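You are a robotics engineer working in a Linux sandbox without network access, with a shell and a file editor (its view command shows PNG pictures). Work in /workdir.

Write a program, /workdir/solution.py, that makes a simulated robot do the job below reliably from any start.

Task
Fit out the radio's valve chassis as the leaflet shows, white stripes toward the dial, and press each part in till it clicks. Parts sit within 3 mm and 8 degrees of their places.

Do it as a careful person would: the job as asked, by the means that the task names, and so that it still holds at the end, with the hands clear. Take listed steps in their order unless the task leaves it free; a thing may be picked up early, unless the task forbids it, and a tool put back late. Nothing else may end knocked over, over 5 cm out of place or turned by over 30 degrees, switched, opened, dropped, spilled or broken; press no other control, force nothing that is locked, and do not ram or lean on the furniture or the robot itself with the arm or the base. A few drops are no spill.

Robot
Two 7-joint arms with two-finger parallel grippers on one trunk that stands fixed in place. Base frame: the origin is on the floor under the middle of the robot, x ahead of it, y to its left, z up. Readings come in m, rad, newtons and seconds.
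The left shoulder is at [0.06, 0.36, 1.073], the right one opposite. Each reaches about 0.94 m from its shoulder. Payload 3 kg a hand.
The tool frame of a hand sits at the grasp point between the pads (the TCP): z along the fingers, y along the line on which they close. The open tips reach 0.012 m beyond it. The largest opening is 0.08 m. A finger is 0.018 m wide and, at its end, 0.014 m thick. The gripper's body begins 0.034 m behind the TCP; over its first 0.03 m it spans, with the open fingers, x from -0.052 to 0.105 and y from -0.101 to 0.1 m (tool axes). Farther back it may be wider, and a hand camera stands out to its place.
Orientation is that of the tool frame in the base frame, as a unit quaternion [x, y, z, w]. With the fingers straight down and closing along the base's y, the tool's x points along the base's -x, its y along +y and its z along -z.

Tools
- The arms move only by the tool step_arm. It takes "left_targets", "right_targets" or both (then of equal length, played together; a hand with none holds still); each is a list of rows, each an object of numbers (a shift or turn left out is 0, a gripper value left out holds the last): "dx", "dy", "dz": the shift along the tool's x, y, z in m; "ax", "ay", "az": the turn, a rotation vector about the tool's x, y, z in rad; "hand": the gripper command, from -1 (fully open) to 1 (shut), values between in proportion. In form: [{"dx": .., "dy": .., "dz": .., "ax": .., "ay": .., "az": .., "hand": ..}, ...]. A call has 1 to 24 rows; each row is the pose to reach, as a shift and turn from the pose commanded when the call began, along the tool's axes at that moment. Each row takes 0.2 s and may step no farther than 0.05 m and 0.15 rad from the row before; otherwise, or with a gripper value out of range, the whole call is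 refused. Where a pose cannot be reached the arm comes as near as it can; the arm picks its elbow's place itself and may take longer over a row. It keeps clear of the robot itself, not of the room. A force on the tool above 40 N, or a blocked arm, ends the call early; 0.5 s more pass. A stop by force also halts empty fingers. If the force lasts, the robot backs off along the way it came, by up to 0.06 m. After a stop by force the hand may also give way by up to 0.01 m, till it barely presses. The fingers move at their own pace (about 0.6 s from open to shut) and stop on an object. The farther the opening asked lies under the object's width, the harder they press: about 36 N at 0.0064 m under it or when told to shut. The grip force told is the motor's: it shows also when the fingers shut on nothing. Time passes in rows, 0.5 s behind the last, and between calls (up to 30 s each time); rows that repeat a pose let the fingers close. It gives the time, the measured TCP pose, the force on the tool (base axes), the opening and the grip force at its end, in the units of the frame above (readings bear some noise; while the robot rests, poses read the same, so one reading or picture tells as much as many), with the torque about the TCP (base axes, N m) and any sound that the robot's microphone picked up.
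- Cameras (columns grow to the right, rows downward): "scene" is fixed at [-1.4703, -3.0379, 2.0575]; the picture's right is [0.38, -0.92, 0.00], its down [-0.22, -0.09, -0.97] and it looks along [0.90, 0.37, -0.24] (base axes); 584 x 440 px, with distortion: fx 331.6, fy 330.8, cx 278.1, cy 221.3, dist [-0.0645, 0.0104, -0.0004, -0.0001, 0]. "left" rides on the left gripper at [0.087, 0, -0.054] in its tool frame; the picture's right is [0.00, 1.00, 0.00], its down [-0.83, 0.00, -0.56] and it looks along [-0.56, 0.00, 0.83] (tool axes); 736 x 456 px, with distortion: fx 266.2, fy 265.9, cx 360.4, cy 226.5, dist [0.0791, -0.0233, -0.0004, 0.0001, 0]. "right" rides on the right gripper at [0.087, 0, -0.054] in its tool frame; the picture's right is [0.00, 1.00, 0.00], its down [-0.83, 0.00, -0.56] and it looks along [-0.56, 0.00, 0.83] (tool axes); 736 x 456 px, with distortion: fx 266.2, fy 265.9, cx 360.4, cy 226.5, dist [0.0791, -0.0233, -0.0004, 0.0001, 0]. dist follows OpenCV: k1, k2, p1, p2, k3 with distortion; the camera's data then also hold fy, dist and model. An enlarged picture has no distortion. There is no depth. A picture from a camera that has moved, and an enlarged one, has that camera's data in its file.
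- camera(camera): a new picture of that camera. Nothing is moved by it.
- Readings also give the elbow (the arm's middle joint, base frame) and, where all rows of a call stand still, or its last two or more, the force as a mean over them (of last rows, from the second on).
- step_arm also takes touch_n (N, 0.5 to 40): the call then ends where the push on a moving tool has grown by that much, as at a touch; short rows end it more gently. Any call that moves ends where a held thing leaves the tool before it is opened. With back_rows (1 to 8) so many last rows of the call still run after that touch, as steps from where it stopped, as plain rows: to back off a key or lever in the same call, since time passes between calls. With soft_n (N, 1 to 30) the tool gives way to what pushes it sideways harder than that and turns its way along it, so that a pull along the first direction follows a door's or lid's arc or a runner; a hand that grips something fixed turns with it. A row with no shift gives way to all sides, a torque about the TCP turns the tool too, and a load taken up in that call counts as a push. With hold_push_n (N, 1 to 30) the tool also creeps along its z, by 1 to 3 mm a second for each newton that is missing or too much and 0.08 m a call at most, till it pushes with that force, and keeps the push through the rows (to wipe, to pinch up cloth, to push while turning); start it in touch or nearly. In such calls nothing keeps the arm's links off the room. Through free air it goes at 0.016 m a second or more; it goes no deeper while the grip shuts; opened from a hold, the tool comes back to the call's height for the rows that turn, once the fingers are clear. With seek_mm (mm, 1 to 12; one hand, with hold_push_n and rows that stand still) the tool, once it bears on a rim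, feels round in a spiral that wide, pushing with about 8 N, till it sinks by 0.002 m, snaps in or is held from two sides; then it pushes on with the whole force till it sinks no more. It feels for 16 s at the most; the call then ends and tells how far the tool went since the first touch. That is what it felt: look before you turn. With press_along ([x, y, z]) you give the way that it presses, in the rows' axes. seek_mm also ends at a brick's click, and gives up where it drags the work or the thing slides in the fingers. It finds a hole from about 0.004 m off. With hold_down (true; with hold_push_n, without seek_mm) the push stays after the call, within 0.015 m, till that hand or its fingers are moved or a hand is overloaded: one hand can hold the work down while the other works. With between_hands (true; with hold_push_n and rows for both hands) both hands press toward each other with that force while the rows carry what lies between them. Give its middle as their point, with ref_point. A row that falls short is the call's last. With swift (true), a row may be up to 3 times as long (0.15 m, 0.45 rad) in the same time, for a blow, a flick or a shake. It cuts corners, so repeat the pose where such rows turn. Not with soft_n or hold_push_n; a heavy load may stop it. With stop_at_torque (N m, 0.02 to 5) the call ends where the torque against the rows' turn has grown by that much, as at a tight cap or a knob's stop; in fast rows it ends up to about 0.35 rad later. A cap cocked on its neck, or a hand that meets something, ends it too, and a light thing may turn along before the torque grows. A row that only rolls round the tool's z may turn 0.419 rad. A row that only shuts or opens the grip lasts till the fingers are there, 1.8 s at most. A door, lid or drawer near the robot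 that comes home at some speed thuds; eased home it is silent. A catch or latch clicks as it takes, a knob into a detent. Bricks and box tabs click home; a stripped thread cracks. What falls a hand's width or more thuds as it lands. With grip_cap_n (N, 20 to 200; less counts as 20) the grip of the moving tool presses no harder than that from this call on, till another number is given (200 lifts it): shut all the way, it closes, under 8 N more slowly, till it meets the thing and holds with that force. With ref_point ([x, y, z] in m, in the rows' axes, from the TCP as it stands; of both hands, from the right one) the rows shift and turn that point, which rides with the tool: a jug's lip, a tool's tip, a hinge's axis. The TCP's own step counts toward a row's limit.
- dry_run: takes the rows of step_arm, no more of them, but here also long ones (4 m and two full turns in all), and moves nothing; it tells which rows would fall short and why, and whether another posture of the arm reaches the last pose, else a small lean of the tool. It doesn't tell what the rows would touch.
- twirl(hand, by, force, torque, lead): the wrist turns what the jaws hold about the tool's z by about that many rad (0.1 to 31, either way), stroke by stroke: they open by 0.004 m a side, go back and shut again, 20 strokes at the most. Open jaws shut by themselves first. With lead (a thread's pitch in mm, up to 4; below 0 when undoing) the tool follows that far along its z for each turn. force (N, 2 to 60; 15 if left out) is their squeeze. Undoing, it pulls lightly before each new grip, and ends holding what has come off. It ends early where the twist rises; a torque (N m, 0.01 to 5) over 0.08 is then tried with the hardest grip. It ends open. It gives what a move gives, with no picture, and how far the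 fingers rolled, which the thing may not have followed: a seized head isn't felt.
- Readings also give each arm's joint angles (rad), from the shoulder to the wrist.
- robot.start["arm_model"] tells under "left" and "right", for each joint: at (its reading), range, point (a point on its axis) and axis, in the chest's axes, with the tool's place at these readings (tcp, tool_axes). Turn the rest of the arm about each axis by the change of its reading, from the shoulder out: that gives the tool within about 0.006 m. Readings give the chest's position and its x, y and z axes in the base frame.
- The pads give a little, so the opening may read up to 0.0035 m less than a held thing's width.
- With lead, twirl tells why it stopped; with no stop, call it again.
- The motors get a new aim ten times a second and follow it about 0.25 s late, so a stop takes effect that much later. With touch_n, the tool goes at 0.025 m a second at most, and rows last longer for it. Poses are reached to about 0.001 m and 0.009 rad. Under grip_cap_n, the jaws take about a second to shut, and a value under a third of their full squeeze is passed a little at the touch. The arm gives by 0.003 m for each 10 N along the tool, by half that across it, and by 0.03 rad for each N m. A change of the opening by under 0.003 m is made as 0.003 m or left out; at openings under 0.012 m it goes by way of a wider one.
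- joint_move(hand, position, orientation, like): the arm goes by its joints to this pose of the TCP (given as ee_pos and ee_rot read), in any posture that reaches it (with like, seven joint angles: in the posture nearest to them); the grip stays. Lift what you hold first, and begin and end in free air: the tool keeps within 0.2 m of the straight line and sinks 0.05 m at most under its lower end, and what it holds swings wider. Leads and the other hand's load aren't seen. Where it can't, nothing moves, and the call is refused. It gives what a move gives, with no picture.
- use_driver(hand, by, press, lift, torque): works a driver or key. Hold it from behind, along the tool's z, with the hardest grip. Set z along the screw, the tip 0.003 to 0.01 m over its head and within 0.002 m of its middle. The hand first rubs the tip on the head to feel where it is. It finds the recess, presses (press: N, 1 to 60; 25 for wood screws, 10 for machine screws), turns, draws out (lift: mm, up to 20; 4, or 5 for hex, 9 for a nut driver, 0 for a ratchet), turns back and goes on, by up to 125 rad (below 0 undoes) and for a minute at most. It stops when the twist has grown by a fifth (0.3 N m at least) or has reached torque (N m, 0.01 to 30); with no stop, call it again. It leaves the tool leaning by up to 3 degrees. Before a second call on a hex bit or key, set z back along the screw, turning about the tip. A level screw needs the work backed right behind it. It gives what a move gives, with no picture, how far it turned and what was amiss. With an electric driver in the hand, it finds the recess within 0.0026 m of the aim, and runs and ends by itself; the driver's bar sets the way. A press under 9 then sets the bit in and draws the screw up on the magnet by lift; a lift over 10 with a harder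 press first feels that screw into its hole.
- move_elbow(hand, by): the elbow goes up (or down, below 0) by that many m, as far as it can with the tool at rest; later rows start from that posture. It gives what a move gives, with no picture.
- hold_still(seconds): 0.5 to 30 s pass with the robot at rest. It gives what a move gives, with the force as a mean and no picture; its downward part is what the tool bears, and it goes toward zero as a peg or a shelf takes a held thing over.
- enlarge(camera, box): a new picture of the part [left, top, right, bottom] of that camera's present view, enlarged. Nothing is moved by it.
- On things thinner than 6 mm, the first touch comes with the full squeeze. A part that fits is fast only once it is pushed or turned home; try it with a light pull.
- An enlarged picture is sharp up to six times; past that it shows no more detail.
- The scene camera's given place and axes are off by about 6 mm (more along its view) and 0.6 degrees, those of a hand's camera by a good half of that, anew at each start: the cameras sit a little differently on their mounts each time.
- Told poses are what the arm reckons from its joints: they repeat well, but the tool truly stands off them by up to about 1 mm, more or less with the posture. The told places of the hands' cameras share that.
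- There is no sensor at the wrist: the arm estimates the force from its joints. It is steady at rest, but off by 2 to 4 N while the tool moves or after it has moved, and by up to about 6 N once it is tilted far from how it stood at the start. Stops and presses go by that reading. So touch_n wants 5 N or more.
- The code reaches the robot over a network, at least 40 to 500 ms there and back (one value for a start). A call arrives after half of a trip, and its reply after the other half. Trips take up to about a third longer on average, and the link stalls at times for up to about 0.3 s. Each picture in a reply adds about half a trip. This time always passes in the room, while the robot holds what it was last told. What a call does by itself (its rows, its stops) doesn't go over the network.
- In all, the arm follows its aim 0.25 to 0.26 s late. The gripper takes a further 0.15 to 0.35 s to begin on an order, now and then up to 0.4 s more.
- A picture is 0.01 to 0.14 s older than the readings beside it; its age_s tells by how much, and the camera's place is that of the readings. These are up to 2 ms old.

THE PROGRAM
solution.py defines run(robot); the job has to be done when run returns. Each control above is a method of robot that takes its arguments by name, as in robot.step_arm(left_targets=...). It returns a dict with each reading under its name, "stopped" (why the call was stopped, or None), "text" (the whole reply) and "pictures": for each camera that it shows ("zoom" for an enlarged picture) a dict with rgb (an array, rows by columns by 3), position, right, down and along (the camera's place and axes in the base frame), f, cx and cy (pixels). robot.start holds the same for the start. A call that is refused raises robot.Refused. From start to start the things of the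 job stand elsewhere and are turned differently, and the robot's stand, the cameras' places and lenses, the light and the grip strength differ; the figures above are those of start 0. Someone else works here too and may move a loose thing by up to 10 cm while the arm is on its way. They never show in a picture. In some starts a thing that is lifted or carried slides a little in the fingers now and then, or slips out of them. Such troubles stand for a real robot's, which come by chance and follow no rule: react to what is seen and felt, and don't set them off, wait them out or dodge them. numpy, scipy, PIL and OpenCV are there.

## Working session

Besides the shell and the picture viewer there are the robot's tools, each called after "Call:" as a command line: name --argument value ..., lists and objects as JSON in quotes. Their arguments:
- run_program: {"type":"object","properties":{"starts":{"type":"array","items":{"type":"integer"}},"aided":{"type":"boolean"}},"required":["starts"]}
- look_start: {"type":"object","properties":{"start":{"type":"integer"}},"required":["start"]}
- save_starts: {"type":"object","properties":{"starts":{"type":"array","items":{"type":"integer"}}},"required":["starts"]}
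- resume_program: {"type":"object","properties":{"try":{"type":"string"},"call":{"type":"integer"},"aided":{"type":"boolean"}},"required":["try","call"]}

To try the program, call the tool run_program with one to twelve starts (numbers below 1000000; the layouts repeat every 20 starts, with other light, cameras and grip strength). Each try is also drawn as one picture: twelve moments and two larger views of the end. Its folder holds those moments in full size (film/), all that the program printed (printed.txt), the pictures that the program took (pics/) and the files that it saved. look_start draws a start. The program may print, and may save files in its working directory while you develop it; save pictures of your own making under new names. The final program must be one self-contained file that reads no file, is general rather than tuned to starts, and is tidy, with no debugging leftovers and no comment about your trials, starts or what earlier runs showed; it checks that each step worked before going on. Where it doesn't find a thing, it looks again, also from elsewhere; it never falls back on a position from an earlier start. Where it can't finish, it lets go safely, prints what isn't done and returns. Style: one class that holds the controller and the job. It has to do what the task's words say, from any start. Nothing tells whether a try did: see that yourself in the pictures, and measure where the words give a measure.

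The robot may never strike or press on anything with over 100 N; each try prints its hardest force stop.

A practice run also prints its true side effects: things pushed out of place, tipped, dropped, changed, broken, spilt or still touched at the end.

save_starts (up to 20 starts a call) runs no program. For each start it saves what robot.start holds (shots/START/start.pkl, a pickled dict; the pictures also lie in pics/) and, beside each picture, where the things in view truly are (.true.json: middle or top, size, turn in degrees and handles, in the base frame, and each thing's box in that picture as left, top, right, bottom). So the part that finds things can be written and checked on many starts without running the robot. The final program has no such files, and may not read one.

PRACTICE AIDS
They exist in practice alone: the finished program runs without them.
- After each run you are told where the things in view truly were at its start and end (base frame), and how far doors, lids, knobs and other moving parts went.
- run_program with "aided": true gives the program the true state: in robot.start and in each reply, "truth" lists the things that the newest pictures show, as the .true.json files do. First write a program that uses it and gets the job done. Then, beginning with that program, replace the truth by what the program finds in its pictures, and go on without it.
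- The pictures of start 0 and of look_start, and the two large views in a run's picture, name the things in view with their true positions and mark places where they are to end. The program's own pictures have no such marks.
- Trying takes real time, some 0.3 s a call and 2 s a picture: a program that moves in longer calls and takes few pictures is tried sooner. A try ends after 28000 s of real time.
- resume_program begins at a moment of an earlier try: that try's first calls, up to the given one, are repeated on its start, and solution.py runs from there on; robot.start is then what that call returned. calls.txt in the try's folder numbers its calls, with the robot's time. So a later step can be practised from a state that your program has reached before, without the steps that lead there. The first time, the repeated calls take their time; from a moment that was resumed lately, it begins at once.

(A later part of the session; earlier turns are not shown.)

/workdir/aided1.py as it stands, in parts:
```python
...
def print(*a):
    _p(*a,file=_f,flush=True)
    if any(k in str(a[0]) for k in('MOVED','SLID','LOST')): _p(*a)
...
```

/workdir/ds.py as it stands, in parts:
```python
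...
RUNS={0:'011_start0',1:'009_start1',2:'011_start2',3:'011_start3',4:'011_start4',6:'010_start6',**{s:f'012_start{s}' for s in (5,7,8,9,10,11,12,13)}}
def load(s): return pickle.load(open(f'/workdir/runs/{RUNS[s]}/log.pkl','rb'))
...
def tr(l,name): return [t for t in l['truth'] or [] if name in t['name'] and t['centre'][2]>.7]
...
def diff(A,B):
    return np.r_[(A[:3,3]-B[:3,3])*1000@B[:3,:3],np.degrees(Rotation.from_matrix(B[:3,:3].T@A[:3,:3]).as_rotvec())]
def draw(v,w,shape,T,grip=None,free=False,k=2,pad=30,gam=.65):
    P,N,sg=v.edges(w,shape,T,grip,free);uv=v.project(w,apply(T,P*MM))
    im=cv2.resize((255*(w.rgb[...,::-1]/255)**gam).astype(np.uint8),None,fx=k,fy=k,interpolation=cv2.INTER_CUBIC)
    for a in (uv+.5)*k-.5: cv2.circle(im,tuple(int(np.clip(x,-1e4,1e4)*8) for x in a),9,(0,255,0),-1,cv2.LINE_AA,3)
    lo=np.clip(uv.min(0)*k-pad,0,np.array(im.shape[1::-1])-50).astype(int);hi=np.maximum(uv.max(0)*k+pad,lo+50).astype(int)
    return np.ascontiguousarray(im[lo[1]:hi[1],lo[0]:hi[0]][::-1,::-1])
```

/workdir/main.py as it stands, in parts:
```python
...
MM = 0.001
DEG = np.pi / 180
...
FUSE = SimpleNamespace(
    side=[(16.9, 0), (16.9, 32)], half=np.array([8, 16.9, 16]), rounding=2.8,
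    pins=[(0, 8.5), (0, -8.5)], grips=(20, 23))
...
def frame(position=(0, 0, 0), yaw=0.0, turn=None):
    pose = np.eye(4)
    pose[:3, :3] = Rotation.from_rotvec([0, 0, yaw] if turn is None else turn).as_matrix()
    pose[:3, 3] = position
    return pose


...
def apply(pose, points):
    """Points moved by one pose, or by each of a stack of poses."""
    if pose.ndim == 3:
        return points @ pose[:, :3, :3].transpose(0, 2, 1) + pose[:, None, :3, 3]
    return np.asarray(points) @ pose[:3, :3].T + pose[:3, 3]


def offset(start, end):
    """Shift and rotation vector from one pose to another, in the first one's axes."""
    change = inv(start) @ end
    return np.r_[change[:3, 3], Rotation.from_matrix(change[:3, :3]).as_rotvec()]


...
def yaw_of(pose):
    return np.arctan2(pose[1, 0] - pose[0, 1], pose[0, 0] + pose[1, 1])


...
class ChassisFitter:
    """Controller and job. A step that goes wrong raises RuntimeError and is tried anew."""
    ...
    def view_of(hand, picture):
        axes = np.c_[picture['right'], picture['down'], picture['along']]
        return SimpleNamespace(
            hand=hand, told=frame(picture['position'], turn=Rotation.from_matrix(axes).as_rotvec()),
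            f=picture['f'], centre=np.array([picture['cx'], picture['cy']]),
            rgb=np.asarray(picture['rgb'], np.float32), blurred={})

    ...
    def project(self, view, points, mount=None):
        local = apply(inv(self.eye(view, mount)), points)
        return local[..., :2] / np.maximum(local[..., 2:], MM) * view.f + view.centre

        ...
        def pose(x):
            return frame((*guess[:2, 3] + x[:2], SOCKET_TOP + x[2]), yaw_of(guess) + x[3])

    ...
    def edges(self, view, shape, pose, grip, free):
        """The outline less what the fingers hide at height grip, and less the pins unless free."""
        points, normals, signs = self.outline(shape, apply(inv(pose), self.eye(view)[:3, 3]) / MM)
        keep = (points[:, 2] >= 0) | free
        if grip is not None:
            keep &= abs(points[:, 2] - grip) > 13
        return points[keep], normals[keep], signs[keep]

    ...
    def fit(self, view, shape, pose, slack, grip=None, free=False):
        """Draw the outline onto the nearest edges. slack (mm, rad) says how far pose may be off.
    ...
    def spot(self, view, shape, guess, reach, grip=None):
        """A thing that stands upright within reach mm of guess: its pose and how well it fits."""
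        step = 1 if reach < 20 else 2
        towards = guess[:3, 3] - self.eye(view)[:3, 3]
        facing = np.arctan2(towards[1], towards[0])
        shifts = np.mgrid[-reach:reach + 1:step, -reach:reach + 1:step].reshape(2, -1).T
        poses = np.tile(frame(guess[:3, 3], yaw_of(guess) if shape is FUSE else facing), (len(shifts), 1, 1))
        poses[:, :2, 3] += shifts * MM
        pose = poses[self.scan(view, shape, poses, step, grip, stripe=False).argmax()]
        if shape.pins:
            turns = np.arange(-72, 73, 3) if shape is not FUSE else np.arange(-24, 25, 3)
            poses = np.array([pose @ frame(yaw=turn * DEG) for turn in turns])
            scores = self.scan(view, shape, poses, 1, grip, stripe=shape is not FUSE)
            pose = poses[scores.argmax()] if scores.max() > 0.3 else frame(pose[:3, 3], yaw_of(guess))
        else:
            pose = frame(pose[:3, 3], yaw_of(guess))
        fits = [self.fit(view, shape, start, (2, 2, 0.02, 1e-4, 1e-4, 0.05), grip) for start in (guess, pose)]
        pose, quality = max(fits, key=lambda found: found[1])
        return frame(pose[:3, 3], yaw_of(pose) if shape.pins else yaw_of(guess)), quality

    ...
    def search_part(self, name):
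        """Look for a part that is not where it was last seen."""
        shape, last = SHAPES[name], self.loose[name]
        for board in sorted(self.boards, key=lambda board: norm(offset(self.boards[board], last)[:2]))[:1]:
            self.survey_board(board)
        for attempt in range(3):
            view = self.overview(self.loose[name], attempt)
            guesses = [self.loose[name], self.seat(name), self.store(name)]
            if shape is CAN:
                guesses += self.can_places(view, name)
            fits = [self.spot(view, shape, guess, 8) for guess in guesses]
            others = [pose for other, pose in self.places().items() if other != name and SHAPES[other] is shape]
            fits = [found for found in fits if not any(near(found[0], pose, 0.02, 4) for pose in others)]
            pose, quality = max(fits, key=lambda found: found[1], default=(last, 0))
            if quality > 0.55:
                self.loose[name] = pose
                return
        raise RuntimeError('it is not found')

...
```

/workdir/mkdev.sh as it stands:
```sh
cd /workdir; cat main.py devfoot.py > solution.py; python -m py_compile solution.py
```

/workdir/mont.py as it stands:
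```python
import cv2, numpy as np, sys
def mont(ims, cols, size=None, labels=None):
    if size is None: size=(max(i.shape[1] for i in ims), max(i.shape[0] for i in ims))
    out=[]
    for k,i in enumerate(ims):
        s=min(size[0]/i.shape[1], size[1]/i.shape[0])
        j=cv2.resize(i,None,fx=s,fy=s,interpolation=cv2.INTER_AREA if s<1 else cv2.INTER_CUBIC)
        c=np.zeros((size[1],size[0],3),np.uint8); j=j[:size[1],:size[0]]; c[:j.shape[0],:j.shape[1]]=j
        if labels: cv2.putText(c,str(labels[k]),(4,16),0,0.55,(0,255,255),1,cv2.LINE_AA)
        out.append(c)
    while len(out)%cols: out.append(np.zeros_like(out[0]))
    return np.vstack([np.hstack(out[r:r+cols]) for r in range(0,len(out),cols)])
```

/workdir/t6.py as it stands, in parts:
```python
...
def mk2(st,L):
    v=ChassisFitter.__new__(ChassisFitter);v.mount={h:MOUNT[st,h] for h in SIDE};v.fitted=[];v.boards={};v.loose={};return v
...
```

```bash
cd /workdir && cat > t7.py <<'E'
from t6 import *
ims=[]
for st in RUNS:
    L=load(st);v=mk2(st,L);o=f'{st} '
    for l in L:
        tag,_,n=l['tag'].partition(' ')
        if n!='fuse' or tag not in('pre','held','above','mid'): continue
        t=tr(l,'fuse')
        if not t: continue
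        t=t[0];T=frame(np.array(t['centre'])-[0,0,.008],np.radians(t['yaw']+90))
        w=v.view_of(l['h'],l['pic']);hh=(l['tool'][0][2]-T[2,3])*1000
        F,q=v.fit(w,FUSE,T,(2,2,2,.03,.03,.05),hh,tag!='pre')
        if tag in('above','pre'): o+=f"{tag} h{hh:.0f} tilt{t['tilt']} {diff(F,T).round(1)} q{q:.2f} | "
        if tag in('above','pre') and st in(0,2,13,7): ims.append(draw(v,w,FUSE,F,hh,tag!='pre',k=2,pad=90))
    print(o)
cv2.imwrite('v/a.png',mont(ims,4,(400,380)))
E
python t7.py
```

```text
0 pre h22 tilt0 [-0.1  0.6 -0.1  0.1  0.  -0.1] q0.87 | above h23 tilt0 [-0.5  0.3  0.1  0.1  0.3  0. ] q0.91 | 
1 pre h23 tilt0 [ 0.5  0.9  0.5  0.  -0.1 -0. ] q0.89 | above h23 tilt0 [ 0.2  1.3  0.1 -0.1  0.1 -0.1] q0.90 | 
2 pre h22 tilt0 [-0.6  1.5 -0.4  0.   0.1  0.1] q0.87 | above h23 tilt0 [-0.6  1.6 -0.4  0.1  0.2 -0.2] q0.91 | 
3 pre h23 tilt0 [-0.2 -0.9 -0.3 -0.1  0.  -0. ] q0.91 | above h23 tilt1 [-1.  -0.2  0.3  0.4  0.4 -0.4] q0.91 | 
4 pre h23 tilt0 [ 0.1  0.9 -0.7  0.1 -0.1 -0.1] q0.86 | above h22 tilt1 [-0.2  1.  -1.1 -0.7  0.2 -0.2] q0.90 | 
6 pre h23 tilt0 [-0.9  1.  -0.3 -0.1  0.2  0.1] q0.86 | above h54 tilt6 [-0.6  1.1 -1.3  0.6  0.5  0.7] q0.85 | 
5 
7 pre h22 tilt0 [-0.4  1.6  0.2  0.   0.1  0. ] q0.82 | above h24 tilt0 [-0.7  1.   0.4 -0.2  0.3 -0.4] q0.88 | 
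8 pre h23 tilt0 [ 0.8 -0.4 -0.3 -0.1 -0.2  0. ] q0.86 | above h23 tilt0 [ 0.3  0.1  0.1 -0.1  0.1 -0.5] q0.90 | 
9 pre h23 tilt0 [ 0.1  0.6 -0.5  0.1 -0.1 -0.1] q0.81 | above h23 tilt0 [-0.1  0.3 -0.1 -0.3  0.1 -0.4] q0.88 | 
10 pre h23 tilt0 [ 0.7 -1.3 -0.5  0.  -0.2  0. ] q0.86 | above h24 tilt0 [-0.6 -0.8  0.3 -0.1  0.2  0.2] q0.90 | 
11 pre h22 tilt0 [-0.4  0.3 -0.2 -0.   0.1  0. ] q0.86 | above h23 tilt0 [-0.2  0.2 -0.2  0.2 -0.1 -0.4] q0.91 | 
12 pre h24 tilt0 [-0.5 -0.3 -0.8 -0.   0.1 -0. ] q0.86 | above h22 tilt0 [-0.2  0.3 -1.   0.1  0.  -0. ] q0.92 | 
13 pre h23 tilt0 [-0.2  0.3  0.4  0.1  0.1 -0.1] q0.92 | above h23 tilt1 [-0.7  0.4  0.1  0.1  0.2  0.7] q0.91 | 
```

View /workdir/v/a.png

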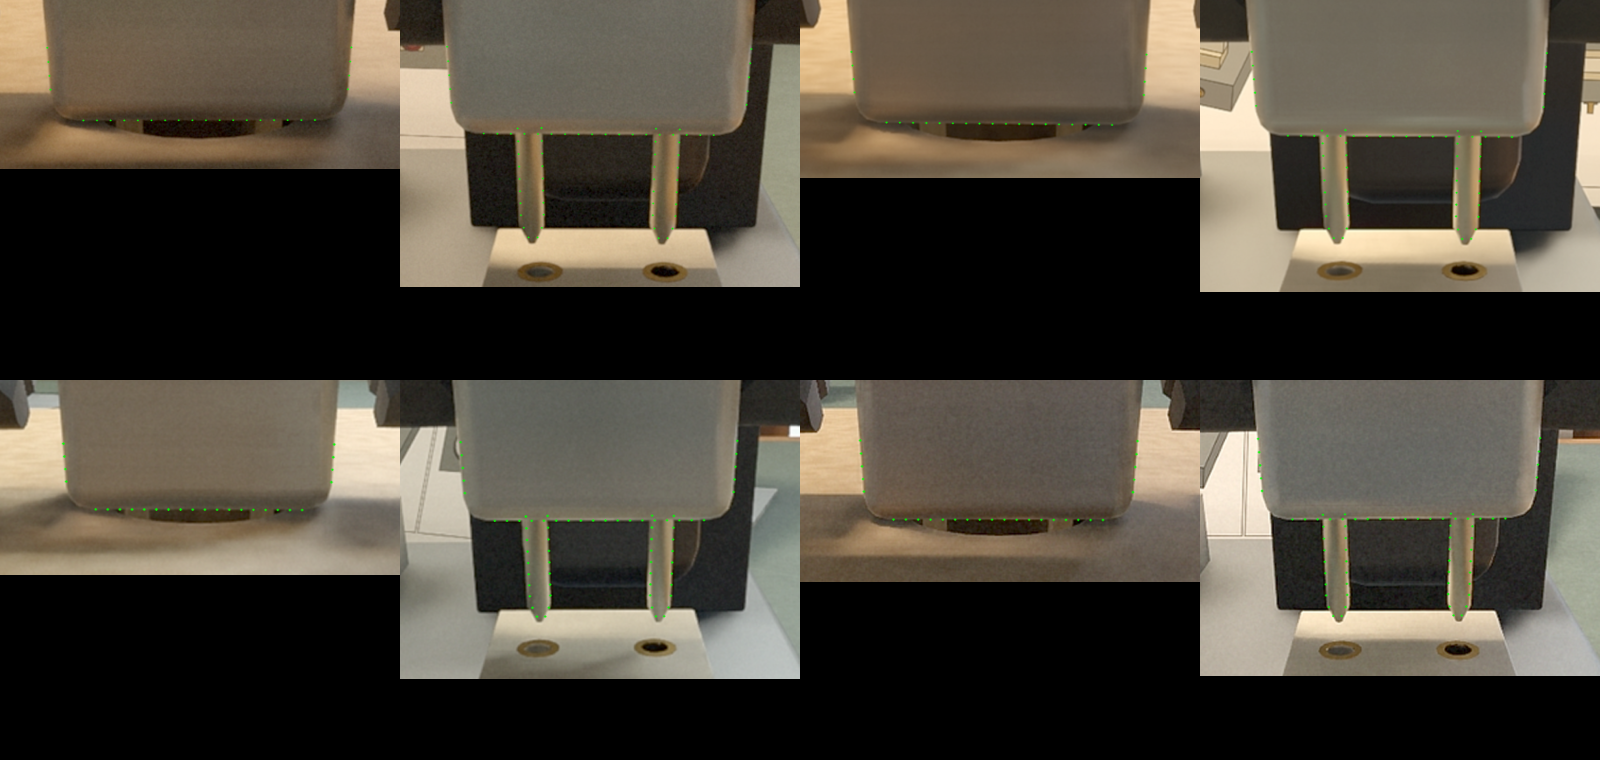

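```bash
cd /workdir && python - <<'E'
s=open('main.py').read()
s=s.replace("""        pose, quality = max(fits, key=lambda found: found[1])
        return frame(pose[:3, 3], yaw_of(pose) if""","""        pose, quality = max(fits, key=lambda found: found[1] + 0.05 * (found is fits[0]))
        return frame(pose[:3, 3], yaw_of(pose) if""")
s=s.replace("if quality > 0.55:\n                self.loose[name] = pose","if quality > 0.6:\n                self.loose[name] = pose")
open('main.py','w').write(s)
E
sh mkdev.sh
```

```text
(no output)
```

Call:
run_program --starts '[5,6,11,15,16,17,18,19,25,34]' --aided true

```text
start 5: the program ran to its end; ended at 588 s after 350 calls; force stops 0; side effects: none; picture: runs/014_start5/film.png
truly, at the start (base frame, m): valve chassis middle [0.778, 0.126, 0.79], turned -93.0 degrees; gold radio valve middle [0.698, 0.37, 0.805], turned -115.0 degrees; red radio valve middle [0.699, 0.502, 0.8], turned -70.0 degrees; grey radio valve middle [0.699, 0.436, 0.808], turned -80.0 degrees; tall clear radio valve middle [0.772, 0.501, 0.818], turned -60.0 degrees; round clear radio valve middle [0.772, 0.435, 0.806], turned -105.0 degrees; green coil middle [0.667, -0.262, 0.797], turned -66.0 degrees; orange coil middle [0.669, -0.13, 0.797], turned -111.0 degrees; blue capacitor middle [0.742, -0.131, 0.806], turned -76.0 degrees; white fuse plug middle [0.668, -0.196, 0.78], turned -91.0 degrees; screening can middle [0.815, -0.158, 0.798], turned -91.0 degrees; screening can middle [0.814, -0.238, 0.798], turned -91.0 degrees; coil board middle [0.741, -0.197, 0.756], turned -91.0 degrees
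truly, at the end (base frame, m): valve chassis middle [0.778, 0.126, 0.79], turned -93.0 degrees; gold radio valve middle [0.745, 0.196, 0.837], turned -93.0 degrees; red radio valve middle [0.742, 0.128, 0.832], turned -93.0 degrees; grey radio valve middle [0.739, 0.06, 0.84], turned -92.0 degrees; tall clear radio valve middle [0.829, 0.192, 0.85], turned -94.0 degrees; round clear radio valve middle [0.826, 0.124, 0.838], turned -93.0 degrees; green coil middle [0.748, 0.264, 0.829], turned -92.0 degrees; orange coil middle [0.832, 0.26, 0.829], turned -93.0 degrees; blue capacitor middle [0.822, 0.056, 0.838], turned -92.0 degrees; white fuse plug middle [0.735, -0.008, 0.812], turned -93.0 degrees; screening can middle [0.832, 0.26, 0.831], turned -92.0 degrees; screening can middle [0.748, 0.264, 0.831], turned -93.0 degrees; valve board middle [0.772, 0.435, 0.756], turned -90.0 degrees; coil board middle [0.741, -0.197, 0.756], turned -91.0 degrees
All parts are fitted.

start 6: the program ran to its end; ended at 279 s after 143 calls; force stops 0; side effects: none; picture: runs/014_start6/film.png
truly, at the start (base frame, m): valve chassis middle [0.776, 0.115, 0.79], turned -89.0 degrees; gold radio valve middle [0.679, 0.383, 0.805], turned -121.0 degrees; red radio valve middle [0.692, 0.514, 0.8], turned -76.0 degrees; grey radio valve middle [0.686, 0.448, 0.808], turned -86.0 degrees; tall clear radio valve middle [0.765, 0.507, 0.818], turned -66.0 degrees; round clear radio valve middle [0.758, 0.441, 0.806], turned -111.0 degrees; green coil middle [0.667, -0.27, 0.797], turned -70.0 degrees; orange coil middle [0.678, -0.138, 0.797], turned -115.0 degrees; blue capacitor middle [0.751, -0.144, 0.806], turned -80.0 degrees; white fuse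 plug middle [0.673, -0.204, 0.78], turned -95.0 degrees; screening can middle [0.822, -0.177, 0.798], turned -95.0 degrees; screening can middle [0.816, -0.256, 0.798], turned -95.0 degrees; coil board middle [0.745, -0.21, 0.756], turned -95.0 degrees; valve board middle [0.758, 0.441, 0.756], turned -96.0 degrees
truly, at the end (base frame, m): valve chassis middle [0.776, 0.115, 0.79], turned -89.0 degrees; gold radio valve middle [0.679, 0.383, 0.805], turned -121.0 degrees; red radio valve middle [0.692, 0.514, 0.8], turned -76.0 degrees; grey radio valve middle [0.686, 0.448, 0.808], turned -86.0 degrees; tall clear radio valve middle [0.765, 0.507, 0.818], turned -66.0 degrees; round clear radio valve middle [0.758, 0.441, 0.806], turned -111.0 degrees; green coil middle [0.738, 0.25, 0.829], turned -88.0 degrees; orange coil middle [0.822, 0.251, 0.829], turned -89.0 degrees; blue capacitor middle [0.751, -0.144, 0.806], turned -80.0 degrees; white fuse plug middle [0.673, -0.204, 0.78], turned -95.0 degrees; screening can middle [0.788, -0.209, 0.798], turned -85.0 degrees; screening can middle [0.816, -0.257, 0.798], turned -95.0 degrees; valve board middle [0.758, 0.441, 0.756], turned -96.0 degrees; coil board middle [0.745, -0.21, 0.756], turned -95.0 degrees
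back can: it slipped out of the fingers
back can: it is not found
back can: it is not found
back can: it is not found
back can: it is not found
Not fitted: back can, front can, blue, round, tall, fuse, grey, red, gold

start 11: the program ran to its end; ended at 796 s after 401 calls; force stops 0; side effects: none; picture: runs/014_start11/film.png
truly, at the start (base frame, m): valve chassis middle [0.782, 0.129, 0.79], turned -86.0 degrees; gold radio valve middle [0.72, 0.38, 0.805], turned -103.0 degrees; red radio valve middle [0.693, 0.509, 0.8], turned -58.0 degrees; grey radio valve middle [0.706, 0.444, 0.808], turned -68.0 degrees; tall clear radio valve middle [0.765, 0.524, 0.818], turned -48.0 degrees; round clear radio valve middle [0.778, 0.459, 0.806], turned -93.0 degrees; green coil middle [0.687, -0.285, 0.797], turned -61.0 degrees; orange coil middle [0.678, -0.153, 0.797], turned -106.0 degrees; blue capacitor middle [0.751, -0.148, 0.806], turned -71.0 degrees; white fuse plug middle [0.683, -0.219, 0.78], turned -86.0 degrees; screening can middle [0.826, -0.168, 0.798], turned -86.0 degrees; screening can middle [0.832, -0.248, 0.798], turned -86.0 degrees; coil board middle [0.755, -0.214, 0.756], turned -86.0 degrees; valve board middle [0.778, 0.459, 0.756], turned -78.0 degrees
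truly, at the end (base frame, m): valve chassis middle [0.782, 0.129, 0.79], turned -86.0 degrees; gold radio valve middle [0.741, 0.194, 0.837], turned -87.0 degrees; red radio valve middle [0.746, 0.126, 0.832], turned -85.0 degrees; grey radio valve middle [0.751, 0.058, 0.84], turned -86.0 degrees; tall clear radio valve middle [0.825, 0.2, 0.85], turned -87.0 degrees; round clear radio valve middle [0.83, 0.132, 0.838], turned -86.0 degrees; orange coil middle [0.82, 0.268, 0.829], turned -86.0 degrees; blue capacitor middle [0.835, 0.064, 0.838], turned -85.0 degrees; white fuse plug middle [0.756, -0.009, 0.812], turned -86.0 degrees; screening can middle [0.82, 0.268, 0.831], turned -85.0 degrees; screening can middle [0.736, 0.262, 0.831], turned -86.0 degrees; valve board middle [0.778, 0.459, 0.756], turned -78.0 degrees; coil board middle [0.755, -0.214, 0.756], turned -86.0 degrees
blue: its socket is not seen
All parts are fitted.

start 15: the program ran to its end; ended at 681 s after 378 calls; force stops 0; side effects: none; picture: runs/014_start15/film.png
truly, at the start (base frame, m): valve chassis middle [0.761, 0.132, 0.79], turned -87.0 degrees; gold radio valve middle [0.7, 0.386, 0.805], turned -102.0 degrees; red radio valve middle [0.671, 0.514, 0.8], turned -57.0 degrees; grey radio valve middle [0.685, 0.45, 0.808], turned -67.0 degrees; tall clear radio valve middle [0.742, 0.531, 0.818], turned -47.0 degrees; round clear radio valve middle [0.757, 0.466, 0.806], turned -92.0 degrees; green coil middle [0.687, -0.282, 0.797], turned -66.0 degrees; orange coil middle [0.69, -0.15, 0.797], turned -111.0 degrees; blue capacitor middle [0.763, -0.152, 0.806], turned -76.0 degrees; white fuse plug middle [0.689, -0.216, 0.78], turned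 -91.0 degrees; screening can middle [0.837, -0.18, 0.798], turned -91.0 degrees; screening can middle [0.835, -0.26, 0.798], turned -91.0 degrees; coil board middle [0.762, -0.218, 0.756], turned -91.0 degrees; valve board middle [0.757, 0.466, 0.756], turned -77.0 degrees
truly, at the end (base frame, m): valve chassis middle [0.761, 0.132, 0.79], turned -87.0 degrees; gold radio valve middle [0.721, 0.197, 0.837], turned -87.0 degrees; red radio valve middle [0.725, 0.13, 0.832], turned -87.0 degrees; grey radio valve middle [0.729, 0.062, 0.84], turned -87.0 degrees; tall clear radio valve middle [0.805, 0.202, 0.85], turned -87.0 degrees; round clear radio valve middle [0.809, 0.135, 0.838], turned -86.0 degrees; green coil middle [0.717, 0.265, 0.829], turned -87.0 degrees; orange coil middle [0.801, 0.27, 0.829], turned -87.0 degrees; blue capacitor middle [0.813, 0.067, 0.838], turned -87.0 degrees; white fuse plug middle [0.733, -0.006, 0.812], turned -87.0 degrees; screening can middle [0.801, 0.27, 0.831], turned -87.0 degrees; screening can middle [0.717, 0.265, 0.831], turned -89.0 degrees; valve board middle [0.757, 0.466, 0.756], turned -77.0 degrees; coil board middle [0.762, -0.218, 0.756], turned -91.0 degrees
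All parts are fitted.

start 16: the program ran to its end; ended at 796 s after 428 calls; force stops 0; side effects: none; picture: runs/014_start16/film.png
truly, at the start (base frame, m): valve chassis middle [0.778, 0.104, 0.79], turned -93.0 degrees; gold radio valve middle [0.651, 0.378, 0.805], turned -101.0 degrees; red radio valve middle [0.619, 0.507, 0.8], turned -56.0 degrees; grey radio valve middle [0.635, 0.442, 0.808], turned -66.0 degrees; tall clear radio valve middle [0.69, 0.524, 0.818], turned -46.0 degrees; round clear radio valve middle [0.706, 0.46, 0.806], turned -91.0 degrees; green coil middle [0.685, -0.271, 0.797], turned -70.0 degrees; orange coil middle [0.696, -0.139, 0.797], turned -115.0 degrees; blue capacitor middle [0.769, -0.146, 0.806], turned -80.0 degrees; white fuse plug middle [0.691, -0.205, 0.78], turned -95.0 degrees; screening can middle [0.841, -0.178, 0.798], turned -95.0 degrees; screening can middle [0.834, -0.257, 0.798], turned -95.0 degrees; coil board middle [0.764, -0.211, 0.756], turned -95.0 degrees; valve board middle [0.706, 0.46, 0.756], turned -76.0 degrees
truly, at the end (base frame, m): valve chassis middle [0.778, 0.104, 0.79], turned -93.0 degrees; gold radio valve middle [0.746, 0.174, 0.837], turned -94.0 degrees; red radio valve middle [0.742, 0.106, 0.832], turned -94.0 degrees; grey radio valve middle [0.738, 0.038, 0.84], turned -94.0 degrees; tall clear radio valve middle [0.83, 0.169, 0.85], turned -93.0 degrees; round clear radio valve middle [0.826, 0.101, 0.838], turned -93.0 degrees; green coil middle [0.75, 0.242, 0.829], turned -93.0 degrees; orange coil middle [0.834, 0.237, 0.829], turned -93.0 degrees; blue capacitor middle [0.822, 0.033, 0.838], turned -94.0 degrees; white fuse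 plug middle [0.734, -0.029, 0.812], turned -93.0 degrees; screening can middle [0.834, 0.237, 0.831], turned -94.0 degrees; screening can middle [0.75, 0.242, 0.831], turned -95.0 degrees; valve board middle [0.706, 0.46, 0.756], turned -76.0 degrees; coil board middle [0.764, -0.211, 0.756], turned -95.0 degrees
back can: the pocket is not seen
back can: the pocket is not seen
All parts are fitted.

start 17: the program ran to its end; ended at 906 s after 474 calls; force stops 0; side effects: none; picture: runs/014_start17/film.png
truly, at the start (base frame, m): valve chassis middle [0.765, 0.115, 0.79], turned -100.0 degrees; gold radio valve middle [0.68, 0.38, 0.805], turned -100.0 degrees; red radio valve middle [0.645, 0.507, 0.8], turned -55.0 degrees; grey radio valve middle [0.663, 0.444, 0.808], turned -65.0 degrees; tall clear radio valve middle [0.715, 0.527, 0.818], turned -45.0 degrees; round clear radio valve middle [0.733, 0.463, 0.806], turned -90.0 degrees; green coil middle [0.683, -0.27, 0.797], turned -67.0 degrees; orange coil middle [0.689, -0.138, 0.797], turned -112.0 degrees; blue capacitor middle [0.762, -0.141, 0.806], turned -77.0 degrees; white fuse plug middle [0.686, -0.204, 0.78], turned -92.0 degrees; screening can middle [0.834, -0.17, 0.798], turned -92.0 degrees; screening can middle [0.831, -0.25, 0.798], turned -92.0 degrees; coil board middle [0.759, -0.207, 0.756], turned -92.0 degrees; valve board middle [0.733, 0.463, 0.756], turned -75.0 degrees
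truly, at the end (base frame, m): valve chassis middle [0.765, 0.115, 0.79], turned -100.0 degrees; gold radio valve middle [0.741, 0.188, 0.837], turned -100.0 degrees; red radio valve middle [0.729, 0.121, 0.832], turned -100.0 degrees; grey radio valve middle [0.718, 0.054, 0.84], turned -100.0 degrees; tall clear radio valve middle [0.824, 0.173, 0.85], turned -100.0 degrees; round clear radio valve middle [0.812, 0.106, 0.838], turned -99.0 degrees; green coil middle [0.753, 0.255, 0.829], turned -100.0 degrees; orange coil middle [0.835, 0.24, 0.829], turned -100.0 degrees; blue capacitor middle [0.801, 0.039, 0.838], turned -101.0 degrees; white fuse plug middle [0.706, -0.013, 0.812], turned -100.0 degrees; screening can middle [0.835, 0.24, 0.831], turned -99.0 degrees; screening can middle [0.753, 0.255, 0.831], turned -101.0 degrees; valve board middle [0.733, 0.463, 0.756], turned -75.0 degrees; coil board middle [0.759, -0.207, 0.756], turned -92.0 degrees
front can: it is not where it was expected
blue: its socket is not seen
tall: its socket is not seen
All parts are fitted.

start 18: the program ran to its end; ended at 751 s after 353 calls; force stops 0; side effects: none; picture: runs/014_start18/film.png
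truly, at the start (base frame, m): valve chassis middle [0.8, 0.112, 0.79], turned -97.0 degrees; gold radio valve middle [0.719, 0.378, 0.805], turned -113.0 degrees; red radio valve middle [0.713, 0.51, 0.8], turned -68.0 degrees; grey radio valve middle [0.716, 0.444, 0.808], turned -78.0 degrees; tall clear radio valve middle [0.786, 0.513, 0.818], turned -58.0 degrees; round clear radio valve middle [0.789, 0.447, 0.806], turned -103.0 degrees; green coil middle [0.66, -0.264, 0.797], turned -67.0 degrees; orange coil middle [0.666, -0.132, 0.797], turned -112.0 degrees; blue capacitor middle [0.739, -0.135, 0.806], turned -77.0 degrees; white fuse plug middle [0.663, -0.198, 0.78], turned -92.0 degrees; screening can middle [0.812, -0.164, 0.798], turned -92.0 degrees; screening can middle [0.808, -0.244, 0.798], turned -92.0 degrees; coil board middle [0.736, -0.201, 0.756], turned -92.0 degrees
truly, at the end (base frame, m): valve chassis middle [0.8, 0.112, 0.79], turned -97.0 degrees; gold radio valve middle [0.773, 0.184, 0.837], turned -98.0 degrees; red radio valve middle [0.764, 0.117, 0.832], turned -97.0 degrees; grey radio valve middle [0.755, 0.05, 0.84], turned -98.0 degrees; tall clear radio valve middle [0.856, 0.174, 0.85], turned -98.0 degrees; round clear radio valve middle [0.848, 0.106, 0.838], turned -97.0 degrees; blue capacitor middle [0.839, 0.038, 0.838], turned -97.0 degrees; white fuse plug middle [0.747, -0.018, 0.812], turned -97.0 degrees; screening can middle [0.865, 0.241, 0.831], turned -97.0 degrees; screening can middle [0.782, 0.252, 0.831], turned -98.0 degrees; valve board middle [0.789, 0.447, 0.756], turned -88.0 degrees; coil board middle [0.736, -0.201, 0.756], turned -92.0 degrees
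All parts are fitted.

start 19: the program ran to its end; ended at 657 s after 346 calls; force stops 0; side effects: none; picture: runs/014_start19/film.png
truly, at the start (base frame, m): valve chassis middle [0.769, 0.121, 0.79], turned -89.0 degrees; gold radio valve middle [0.697, 0.373, 0.805], turned -105.0 degrees; red radio valve middle [0.673, 0.503, 0.8], turned -60.0 degrees; grey radio valve middle [0.685, 0.438, 0.808], turned -70.0 degrees; tall clear radio valve middle [0.745, 0.516, 0.818], turned -50.0 degrees; round clear radio valve middle [0.756, 0.451, 0.806], turned -95.0 degrees; green coil middle [0.68, -0.27, 0.797], turned -62.0 degrees; orange coil middle [0.674, -0.138, 0.797], turned -107.0 degrees; blue capacitor middle [0.747, -0.135, 0.806], turned -72.0 degrees; white fuse plug middle [0.677, -0.204, 0.78], turned -87.0 degrees; screening can middle [0.822, -0.158, 0.798], turned -87.0 degrees; screening can middle [0.826, -0.238, 0.798], turned -87.0 degrees; valve board middle [0.756, 0.451, 0.756], turned -80.0 degrees; coil board middle [0.75, -0.201, 0.756], turned -87.0 degrees
truly, at the end (base frame, m): valve chassis middle [0.769, 0.121, 0.79], turned -89.0 degrees; gold radio valve middle [0.732, 0.189, 0.837], turned -90.0 degrees; red radio valve middle [0.733, 0.121, 0.832], turned -90.0 degrees; grey radio valve middle [0.733, 0.053, 0.84], turned -89.0 degrees; tall clear radio valve middle [0.816, 0.19, 0.85], turned -91.0 degrees; round clear radio valve middle [0.817, 0.122, 0.838], turned -89.0 degrees; orange coil middle [0.815, 0.258, 0.829], turned -89.0 degrees; blue capacitor middle [0.817, 0.054, 0.838], turned -89.0 degrees; white fuse plug middle [0.734, -0.015, 0.812], turned -89.0 degrees; screening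 can middle [0.815, 0.258, 0.831], turned -91.0 degrees; screening can middle [0.731, 0.257, 0.831], turned -92.0 degrees; valve board middle [0.756, 0.451, 0.756], turned -80.0 degrees; coil board middle [0.75, -0.201, 0.756], turned -87.0 degrees
All parts are fitted.

start 25: the program ran to its end; ended at 310 s after 192 calls; force stops 0; side effects: none; picture: runs/014_start25/film.png
truly, at the start (base frame, m): valve chassis middle [0.778, 0.126, 0.79], turned -93.0 degrees; gold radio valve middle [0.698, 0.37, 0.805], turned -115.0 degrees; red radio valve middle [0.699, 0.502, 0.8], turned -70.0 degrees; grey radio valve middle [0.699, 0.436, 0.808], turned -80.0 degrees; tall clear radio valve middle [0.772, 0.501, 0.818], turned -60.0 degrees; round clear radio valve middle [0.772, 0.435, 0.806], turned -105.0 degrees; green coil middle [0.667, -0.262, 0.797], turned -66.0 degrees; orange coil middle [0.669, -0.13, 0.797], turned -111.0 degrees; blue capacitor middle [0.742, -0.131, 0.806], turned -76.0 degrees; white fuse plug middle [0.668, -0.196, 0.78], turned -91.0 degrees; screening can middle [0.815, -0.158, 0.798], turned -91.0 degrees; screening can middle [0.814, -0.238, 0.798], turned -91.0 degrees; coil board middle [0.741, -0.197, 0.756], turned -91.0 degrees; valve board middle [0.772, 0.435, 0.756], turned -90.0 degrees
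truly, at the end (base frame, m): valve chassis middle [0.778, 0.126, 0.79], turned -93.0 degrees; gold radio valve middle [0.698, 0.37, 0.805], turned -115.0 degrees; red radio valve middle [0.699, 0.502, 0.8], turned -70.0 degrees; grey radio valve middle [0.699, 0.436, 0.808], turned -80.0 degrees; tall clear radio valve middle [0.772, 0.501, 0.818], turned -60.0 degrees; round clear radio valve middle [0.772, 0.435, 0.806], turned -105.0 degrees; green coil middle [0.748, 0.264, 0.829], turned -92.0 degrees; orange coil middle [0.832, 0.26, 0.829], turned -93.0 degrees; blue capacitor middle [0.742, -0.131, 0.806], turned -76.0 degrees; white fuse plug middle [0.668, -0.196, 0.78], turned -91.0 degrees; screening can middle [0.824, -0.129, 0.798], turned -91.0 degrees; screening can middle [0.814, -0.238, 0.798], turned -91.0 degrees; valve board middle [0.772, 0.435, 0.756], turned -90.0 degrees; coil board middle [0.741, -0.197, 0.756], turned -91.0 degrees
survey: the board of coils is not seen
survey: the board of coils is not seen
back can: the hand did not get there (stopped in row 2 (right hand): the force on the tool changed by as much as was asked; the commanded pose now lies on the row's line, as far along as the tool got)
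back can: the board of coils is not seen
back can: the board of coils is not seen
back can: the pocket is not seen
back can: the board of coils is not seen
Not fitted: back can, front can, blue, round, tall, fuse, grey, red, gold

start 34: the program ran to its end; ended at 753 s after 413 calls; force stops 0; side effects: none; picture: runs/014_start34/film.png
truly, at the start (base frame, m): valve chassis middle [0.793, 0.116, 0.79], turned -88.0 degrees; gold radio valve middle [0.714, 0.383, 0.805], turned -105.0 degrees; red radio valve middle [0.692, 0.513, 0.8], turned -60.0 degrees; grey radio valve middle [0.703, 0.448, 0.808], turned -70.0 degrees; tall clear radio valve middle [0.764, 0.525, 0.818], turned -50.0 degrees; round clear radio valve middle [0.775, 0.46, 0.806], turned -95.0 degrees; green coil middle [0.696, -0.287, 0.797], turned -56.0 degrees; orange coil middle [0.676, -0.156, 0.797], turned -101.0 degrees; blue capacitor middle [0.748, -0.145, 0.806], turned -66.0 degrees; white fuse plug middle [0.686, -0.221, 0.78], turned -81.0 degrees; screening can middle [0.825, -0.159, 0.798], turned -81.0 degrees; screening can middle [0.837, -0.238, 0.798], turned -81.0 degrees; coil board middle [0.758, -0.21, 0.756], turned -81.0 degrees; valve board middle [0.775, 0.46, 0.756], turned -80.0 degrees
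truly, at the end (base frame, m): valve chassis middle [0.793, 0.116, 0.79], turned -88.0 degrees; gold radio valve middle [0.714, 0.383, 0.805], turned -105.0 degrees; red radio valve middle [0.692, 0.513, 0.8], turned -60.0 degrees; grey radio valve middle [0.703, 0.448, 0.808], turned -70.0 degrees; tall clear radio valve middle [0.765, 0.526, 0.818], turned -53.0 degrees; round clear radio valve middle [0.841, 0.118, 0.838], turned -88.0 degrees; orange coil middle [0.836, 0.254, 0.829], turned -88.0 degrees; blue capacitor middle [0.844, 0.05, 0.838], turned -88.0 degrees; white fuse plug middle [0.686, -0.221, 0.78], turned -81.0 degrees; screening can middle [0.836, 0.254, 0.831], turned -89.0 degrees; screening can middle [0.752, 0.251, 0.831], turned -88.0 degrees; valve board middle [0.775, 0.46, 0.756], turned -80.0 degrees; coil board middle [0.758, -0.21, 0.756], turned -81.0 degrees
tall: its socket is not seen
tall: its socket is not seen
tall: its socket is not seen
tall: its socket is not seen
tall: its socket is not seen
Not fitted: tall, fuse, grey, red, gold
```

```bash
cd /workdir && cat > dl.py <<'E'
import pickle,glob,numpy as np,cv2,sys,time,collections
from mont import mont
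import main
from main import *
np.set_printoptions(precision=1,suppress=True,linewidth=200)
KEY={'gold':'gold radio','red':'red radio','grey':'grey radio','tall':'tall clear','round':'round clear','green':'green coil','orange':'orange coil','blue':'blue capacitor','fuse':'white fuse','back can':'screening can','front can':'screening can'}
def load(r): return pickle.load(open(f'/workdir/runs/{r}/log.pkl','rb'))
def bgr(l,gam=.7): return np.ascontiguousarray((255*(l['pic']['rgb'][::-1,::-1,::-1]/255)**gam).astype(np.uint8))
def tr(l,name): return [t for t in l['truth'] or [] if KEY.get(name,name) in t['name'] and t['centre'][2]>.7]
def mk(l):
    v=ChassisFitter.__new__(ChassisFitter)
    v.mount=dict(l['mount']);v.chassis=l['chassis'];v.boards=dict(l['boards']);v.loose=dict(l['loose']);v.fitted=list(l['fitted']);v.hand=l['h']
    v.held=l['held'] and SimpleNamespace(name=l['held'][0],pose=l['held'][1]);v.tool=lambda h:l['tool']
    return v,v.view_of(l['h'],l['pic'])
def d6(A,B): return offset(B,A)/[MM,MM,MM,DEG,DEG,DEG]
def dots(v,w,P,im=None,k=1,col=(0,255,0),gam=.7):
    if im is None: im=cv2.resize((255*(w.rgb[...,::-1]/255)**gam).astype(np.uint8),None,fx=k,fy=k,interpolation=cv2.INTER_CUBIC)
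    for a in (v.project(w,P)+.5)*k-.5: cv2.circle(im,tuple(int(np.clip(x,-1e4,1e4)*8) for x in a),9,col,-1,cv2.LINE_AA,3)
    return im
def flip(im): return np.ascontiguousarray(im[::-1,::-1])
def draw(v,w,shape,T,grip=None,free=False,k=2,pad=30):
    P=apply(T,v.edges(w,shape,T,grip,free)[0]*MM);im=dots(v,w,P,k=k);uv=v.project(w,P)
    lo=np.clip(uv.min(0)*k-pad,0,np.array(im.shape[1::-1])-50).astype(int);hi=np.maximum(uv.max(0)*k+pad,lo+50).astype(int)
    return flip(im[lo[1]:hi[1],lo[0]:hi[0]])
E
grep -n -B3 "chassis None" runs/014_start{11,17,34}/dev.txt | grep -v "spot\|^--" | cut -c6-150 | head -40; echo; grep -n "pocket  *\[" runs/014_*/dev.txt | awk '{print $1,$2,$NF}' | sed 's/runs.014_//;s/.dev.txt:[0-9]*://' | tr '\n' ';'
```

```text
014_start11/dev.txt-69-  held#43 [  0.1   0.9 -15.7  -0.3   0.2  -2.9] q0.96 err[ 0.1  1.1 -0.5] yaw-0 tilt0 w 0.034
014_start11/dev.txt-70-  chassis [ 1.9 -0.3 -0.9  1.3]
014_start11/dev.txt-71-  held#44 [-0.3 -0.2  0.4 -0.2 -0.1 -0.2] q0.96 err[0.2 1.  0.1] yaw-1 tilt0 w 0.034
014_start11/dev.txt:72:  chassis None
014_start17/dev.txt-92-  held#51 [ 1.   1.6  0.  -0.4 -0.6 -0.4] q0.94 err[ 2.   1.1 -0.4] yaw0 tilt1 w 0.0346
014_start17/dev.txt-93-  chassis [ 2.8 -0.  -0.  -0. ]
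014_start17/dev.txt-94-  held#52 [-0.2 -0.3 -0.3 -0.1  0.6 -0.7] q0.94 err[ 2.4  1.5 -0. ] yaw-1 tilt1 w 0.0346
014_start17/dev.txt:95:  chassis None
014_start17/dev.txt-127-  held#68 [ 0.3  0.6 -0.7 -0.7  0.  -0.6] q0.91 err[ 1.1  2.2 -0.1] yaw-1 tilt1 w 0.0355
014_start17/dev.txt:128:  chassis None
014_start34/dev.txt-90-  held#52 [ 0.4  0.1 -0.6 -0.5  0.3  0. ] q0.88 err[ 0.9  0.4 -0.4] yaw2 tilt1 w 0.0356
014_start34/dev.txt:91:  chassis None
014_start34/dev.txt-103-  held#59 [ 0.6  1.  -0.4  0.2 -0.3 -0. ] q0.88 err[ 0.3  0.9 -0.3] yaw1 tilt0 w 0.0354
014_start34/dev.txt:104:  chassis None
014_start34/dev.txt-116-  held#66 [ 0.2 -0.2  0.2  0.3  0.1 -0.6] q0.88 err[0.5 0.3 0.6] yaw-0 tilt0 w 0.0354
014_start34/dev.txt:117:  chassis None
014_start34/dev.txt-129-  held#73 [ 0.3  0.5 -0.9  0.3  0.1  0.1] q0.87 err[ 0.3  1.1 -0.3] yaw1 tilt0 w 0.0354
014_start34/dev.txt:130:  chassis None
014_start34/dev.txt-142-  held#80 [ 0.3  0.5 -0.5  0.  -0.4  0.4] q0.87 err[-0.1  0.3 -0.7] yaw1 tilt0 w 0.0352
014_start34/dev.txt:143:  chassis None

start11 spot#17 q0.63;start11 spot#25 q0.66;start11 spot#34 q0.64;start11 spot#45 q0.69;start15 spot#17 q0.64;start15 spot#25 q0.56;start15 spot#34 q0.55;start16 spot#22 q0.46;start16 spot#29 q0.54;start16 spot#30 q0.49;start16 spot#38 q0.50;start16 spot#47 q0.65;start17 spot#17 q0.59;start17 spot#18 q0.64;start17 spot#27 q0.56;start17 spot#42 q0.62;start17 spot#53 q0.73;start17 spot#69 q0.78;start18 spot#21 q0.66;start18 spot#22 q0.70;start18 spot#23 q0.59;start18 spot#32 q0.70;start18 spot#33 q0.64;start19 spot#22 q0.75;start19 spot#31 q0.64;start25 spot#47 q0.50;start34 spot#17 q0.61;start34 spot#25 q0.60;start34 spot#26 q0.59;start34 spot#35 q0.55;start34 spot#53 q0.74;start34 spot#60 q0.68;start34 spot#67 q0.73;start34 spot#74 q0.73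;start34 spot#81 q0.74;start5 spot#21 q0.68;start5 spot#30 q0.62;
```

```bash
cd /workdir && sed -n '/^back can/,$p' runs/014_start6/dev.txt | cut -c1-150 | head -24; echo ......; head -n 8 runs/014_start25/dev.txt; sed -n '/^back can/,$p' runs/014_start25/dev.txt | cut -c1-150 | head -8; echo .....;  sed -n '/^front can/,/^blue/p' runs/014_start17/dev.txt | cut -c1-150 | head -32
```

```text
back can right pocket h 78 yaw -50 tilt 30 merit 16.0 cpu 0 t 148.3
  spot#19  [-3.9 -3.5  0. ] q0.79 err[-3.2 -2.  -0. ] yaw1 tilt0
  spot#20  [-0.8 -0.   0. ] q0.84 err[-4.  -1.9 -0. ] yaw1 tilt0
   > stopped in row 6 (right hand): the held thing left the tool; the commanded pose is now the measured one t 173.1
  chassis [-0.3 -0.3 -0.2 -0.2]
board coils [746.3 -210.5 752.0 y-4.0] # 22
  spot#23  [0.6 0.3 0. ] q0.18 err[30.6 30.4 -2. ] yaw-9 tilt81
  spot#23  [ 0.  0. -0.] q0.00 err[ 34.  458.8  31. ] yaw-4 tilt81
  spot#23  [ 1.  -0.9  0. ] q0.14 err[35.8 32.3 -2. ] yaw-9 tilt81
  spot#23  [-1.1  0.8  0. ] q0.33 err[-76.  130.9 -14. ] yaw-9 tilt81
  spot#23  [-2.3 -0.2  0. ] q0.34 err[-44.9 105.1 -14. ] yaw-9 tilt81
  spot#23  [-0.1  1.6  0. ] q0.33 err[ 12.5 144.2 -14. ] yaw-9 tilt81
  spot#23  [-0.  -0.8  0. ] q0.68 err[-0.6 -2.7 -0. ] yaw1 tilt0
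  spot#23  [-5.5 -2.7  0. ] q0.35 err[-60.7  97.8  -2. ] yaw-9 tilt81
  spot#23  [-7.7  2.4  0. ] q0.33 err[-15.  -29.4  -2. ] yaw-9 tilt81
  spot#23  [-0.7 -0.6  0. ] q0.34 err[-33.3  52.   18. ] yaw-9 tilt81
  spot#23  [-1.1 -0.8  0. ] q0.30 err[-81.2  89.4  18. ] yaw-9 tilt81
  spot#23  [ 1.4 -0.5  0. ] q0.32 err[-31.2 -20.5  18. ] yaw-9 tilt81
  spot#24  [-0.5  0.9  0. ] q0.10 err[29.5 31.  -2. ] yaw-9 tilt81
  spot#24  [-2.6  0.9 -0. ] q0.41 err[ 31.4 459.7  31. ] yaw-4 tilt81
  spot#24  [ 1.8 -0.   0. ] q0.12 err[36.7 33.1 -2. ] yaw-9 tilt81
  spot#24  [-0.6 -0.4  0. ] q0.34 err[-73.1 137.2 -14. ] yaw-9 tilt81
  spot#24  [-0.5  0.6  0. ] q0.36 err[ 12.  140.7 -14. ] yaw-9 tilt81
  spot#24  [-0.3  0.3  0. ] q0.35 err[-55.3 110.4 -14. ] yaw-9 tilt81
......
cal right [-2.6 -0.6 -8.9 -1.8 -2.7  2.6] [783.3 125.1 804.0 y-2.7] n 3
cal right [-3.7  0.2 -8.4  0.9 -3.6  5.3] [783.9 123.4 804.0 y-2.9] n 10
cal right [-0.9  0.2 -8.9 -0.  -5.9  5.9] [783.3 125.3 804.0 y-3.0] n 17
board coils [741.0 -196.0 752.0 y0.0] # 18
cal left [-0.4 -0.1  6.6 -1.3 -4.2  2.1] [782.9 125.0 804.0 y-3.0] n 22
board valves [771.0 434.0 752.0 y0.0] # 23
orange left seat h 48 yaw 0 tilt 30 merit 17.0 cpu 0 t 87.8
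  spot#25  [-0.5 -0.4 -1. ] q0.92 err[-1.6 -0.2 -0. ] yaw0 tilt0
back can right pocket h 78 yaw -50 tilt 30 merit 16.0 cpu 0 t 173.7
  spot#33  [ 0.6 -2.8  0. ] q0.66 err[ 0.6 -0.8  0. ] yaw1 tilt0
  chassis [-0.1  0.5 -0.2  0. ]
  chassis [-0.5  0.1  0.1 -0. ]
  chassis [-0.   0.2 -0.2  0. ]
board coils [741.0 -196.0 752.0 y0.0] # 43
  spot#44  [-2.8 -0.8  0. ] q0.11 err[-11.1 -30.5   0. ] yaw1 tilt0
  spot#44  [0. 0. 0.] q0.00 err[  7.8 387.9  33. ] yaw-2 tilt0
.....
front can right pocket h 78 yaw 0 tilt 30 merit 17.0 cpu 0 t 292.9
  spot#35  [ 0.1 -0.3 -0. ] q0.74 err[ 0.5  2.5 -0. ] yaw0 tilt0
  spot#36  [ 0.3  1.1 -0. ] q0.05 err[ -8.2 -74.4  -0. ] yaw0 tilt0
  chassis [-0.3  0.   0.8  0. ]
board coils [758.8 -204.7 752.0 y-2.0] # 38
  spot#39  [-1.1 -1.6 -0. ] q0.15 err[ -9.7 -77.1  -0. ] yaw0 tilt0
  spot#39  [ 0. -0.  0.] q0.00 err[-80.8  15.7   0. ] yaw-1 tilt0
  spot#39  [-1.1 -1.9 -0. ] q0.15 err[ -9.7 -77.1  -0. ] yaw0 tilt0
  spot#39  [-0.1  0.8 -0. ] q0.29 err[131.4  65.3 -12. ] yaw0 tilt0
  spot#39  [-3.2 -0.1 -0. ] q0.22 err[ 70.7  31.9 -12. ] yaw0 tilt0
  spot#39  [-1.  -0.3 -0. ] q0.20 err[ 95.5  51.7 -12. ] yaw0 tilt0
  spot#39  [ 0.3 -0.3 -0. ] q0.67 err[-0.8  1.7 -0. ] yaw0 tilt0
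  spot#39  [ 0.4 -0.1 -0. ] q0.27 err[-43.1   6.9   0. ] yaw0 tilt0
  spot#39  [-8.5  6.4 -0. ] q0.31 err[-46.8  63.7  -0. ] yaw0 tilt0
  spot#39  [ 1.  -0.5 -0. ] q0.39 err[-82.6  41.4  20. ] yaw0 tilt0
  spot#39  [-0.3  0.5 -0. ] q0.29 err[-118.9   52.5   20. ] yaw0 tilt0
  spot#39  [ 0.5 -0.2 -0. ] q0.34 err[-63.   -8.3  20. ] yaw0 tilt0
front can right pocket h 78 yaw 10 tilt 30 merit 16.8 cpu 0 t 325.4
  spot#40  [ 0.7  0.1 -0. ] q0.72 err[-0.1  1.7 -0. ] yaw0 tilt0
  spot#41  [-0.1 -0.1 -0. ] q0.69 err[-0.2  1.6 -0. ] yaw0 tilt0
  held#42 [-0.1  0.8 -0.3  0.2  0.  -0. ] q0.85 err[0.2 1.3 0.2] yaw1 tilt0 w 0.0527
  spot#42 pocket [ 0.6 -0.3  0. ] q0.62 
  push 6 gap -0.5 [-0.6, 1.2, 4.9]
  spot#43  [-1.1 -0.1  0. ] q0.77 err[-0.4  1.5 -0. ] yaw1 tilt0
front can left seat h 78 yaw 0 tilt 30 merit 17.0 cpu 0 t 370.1
  spot#44  [1.3 0.2 0. ] q0.73 err[ 0.9  1.4 -0. ] yaw1 tilt0
  spot#45  [-0.  -0.3  0. ] q0.66 err[ 0.9  1.2 -0. ] yaw1 tilt0
  held#46 [ 0.2  2.2 -0.9  0.4 -0.2  0. ] q0.81 err[ 1.3  2.  -0.9] yaw1 tilt0 w 0.0536
  chassis [-0.1  1.4 -1.1 -0.1]
  held#47 [-0.1 -0.2  0.7 -0.1 -0.1  0. ] q0.85 err[0.6 2.2 0.3] yaw1 tilt0 w 0.0536
  chassis [-0.6 -0.1  0.7  0. ]
  push 6 gap 1.3 [-0.3, 1.7, 0.0]
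```

```bash
cd /workdir && cat > a.py <<'E'
from dl import *
ims=[];lab=[]
for r,i in(('014_start6',20),('014_start6',23),('014_start25',4),('014_start25',33),('014_start11',44),('014_start17',52),('014_start34',52),('014_start16',22),('014_start25',47)):
    l=load(r)[i];ims.append(bgr(l));lab.append(f'{r[4:]} {i} {l["tag"]}')
cv2.imwrite('v/a.png',mont(ims,3,(620,385),lab))
E
python a.py
```

```text
(no output)
```

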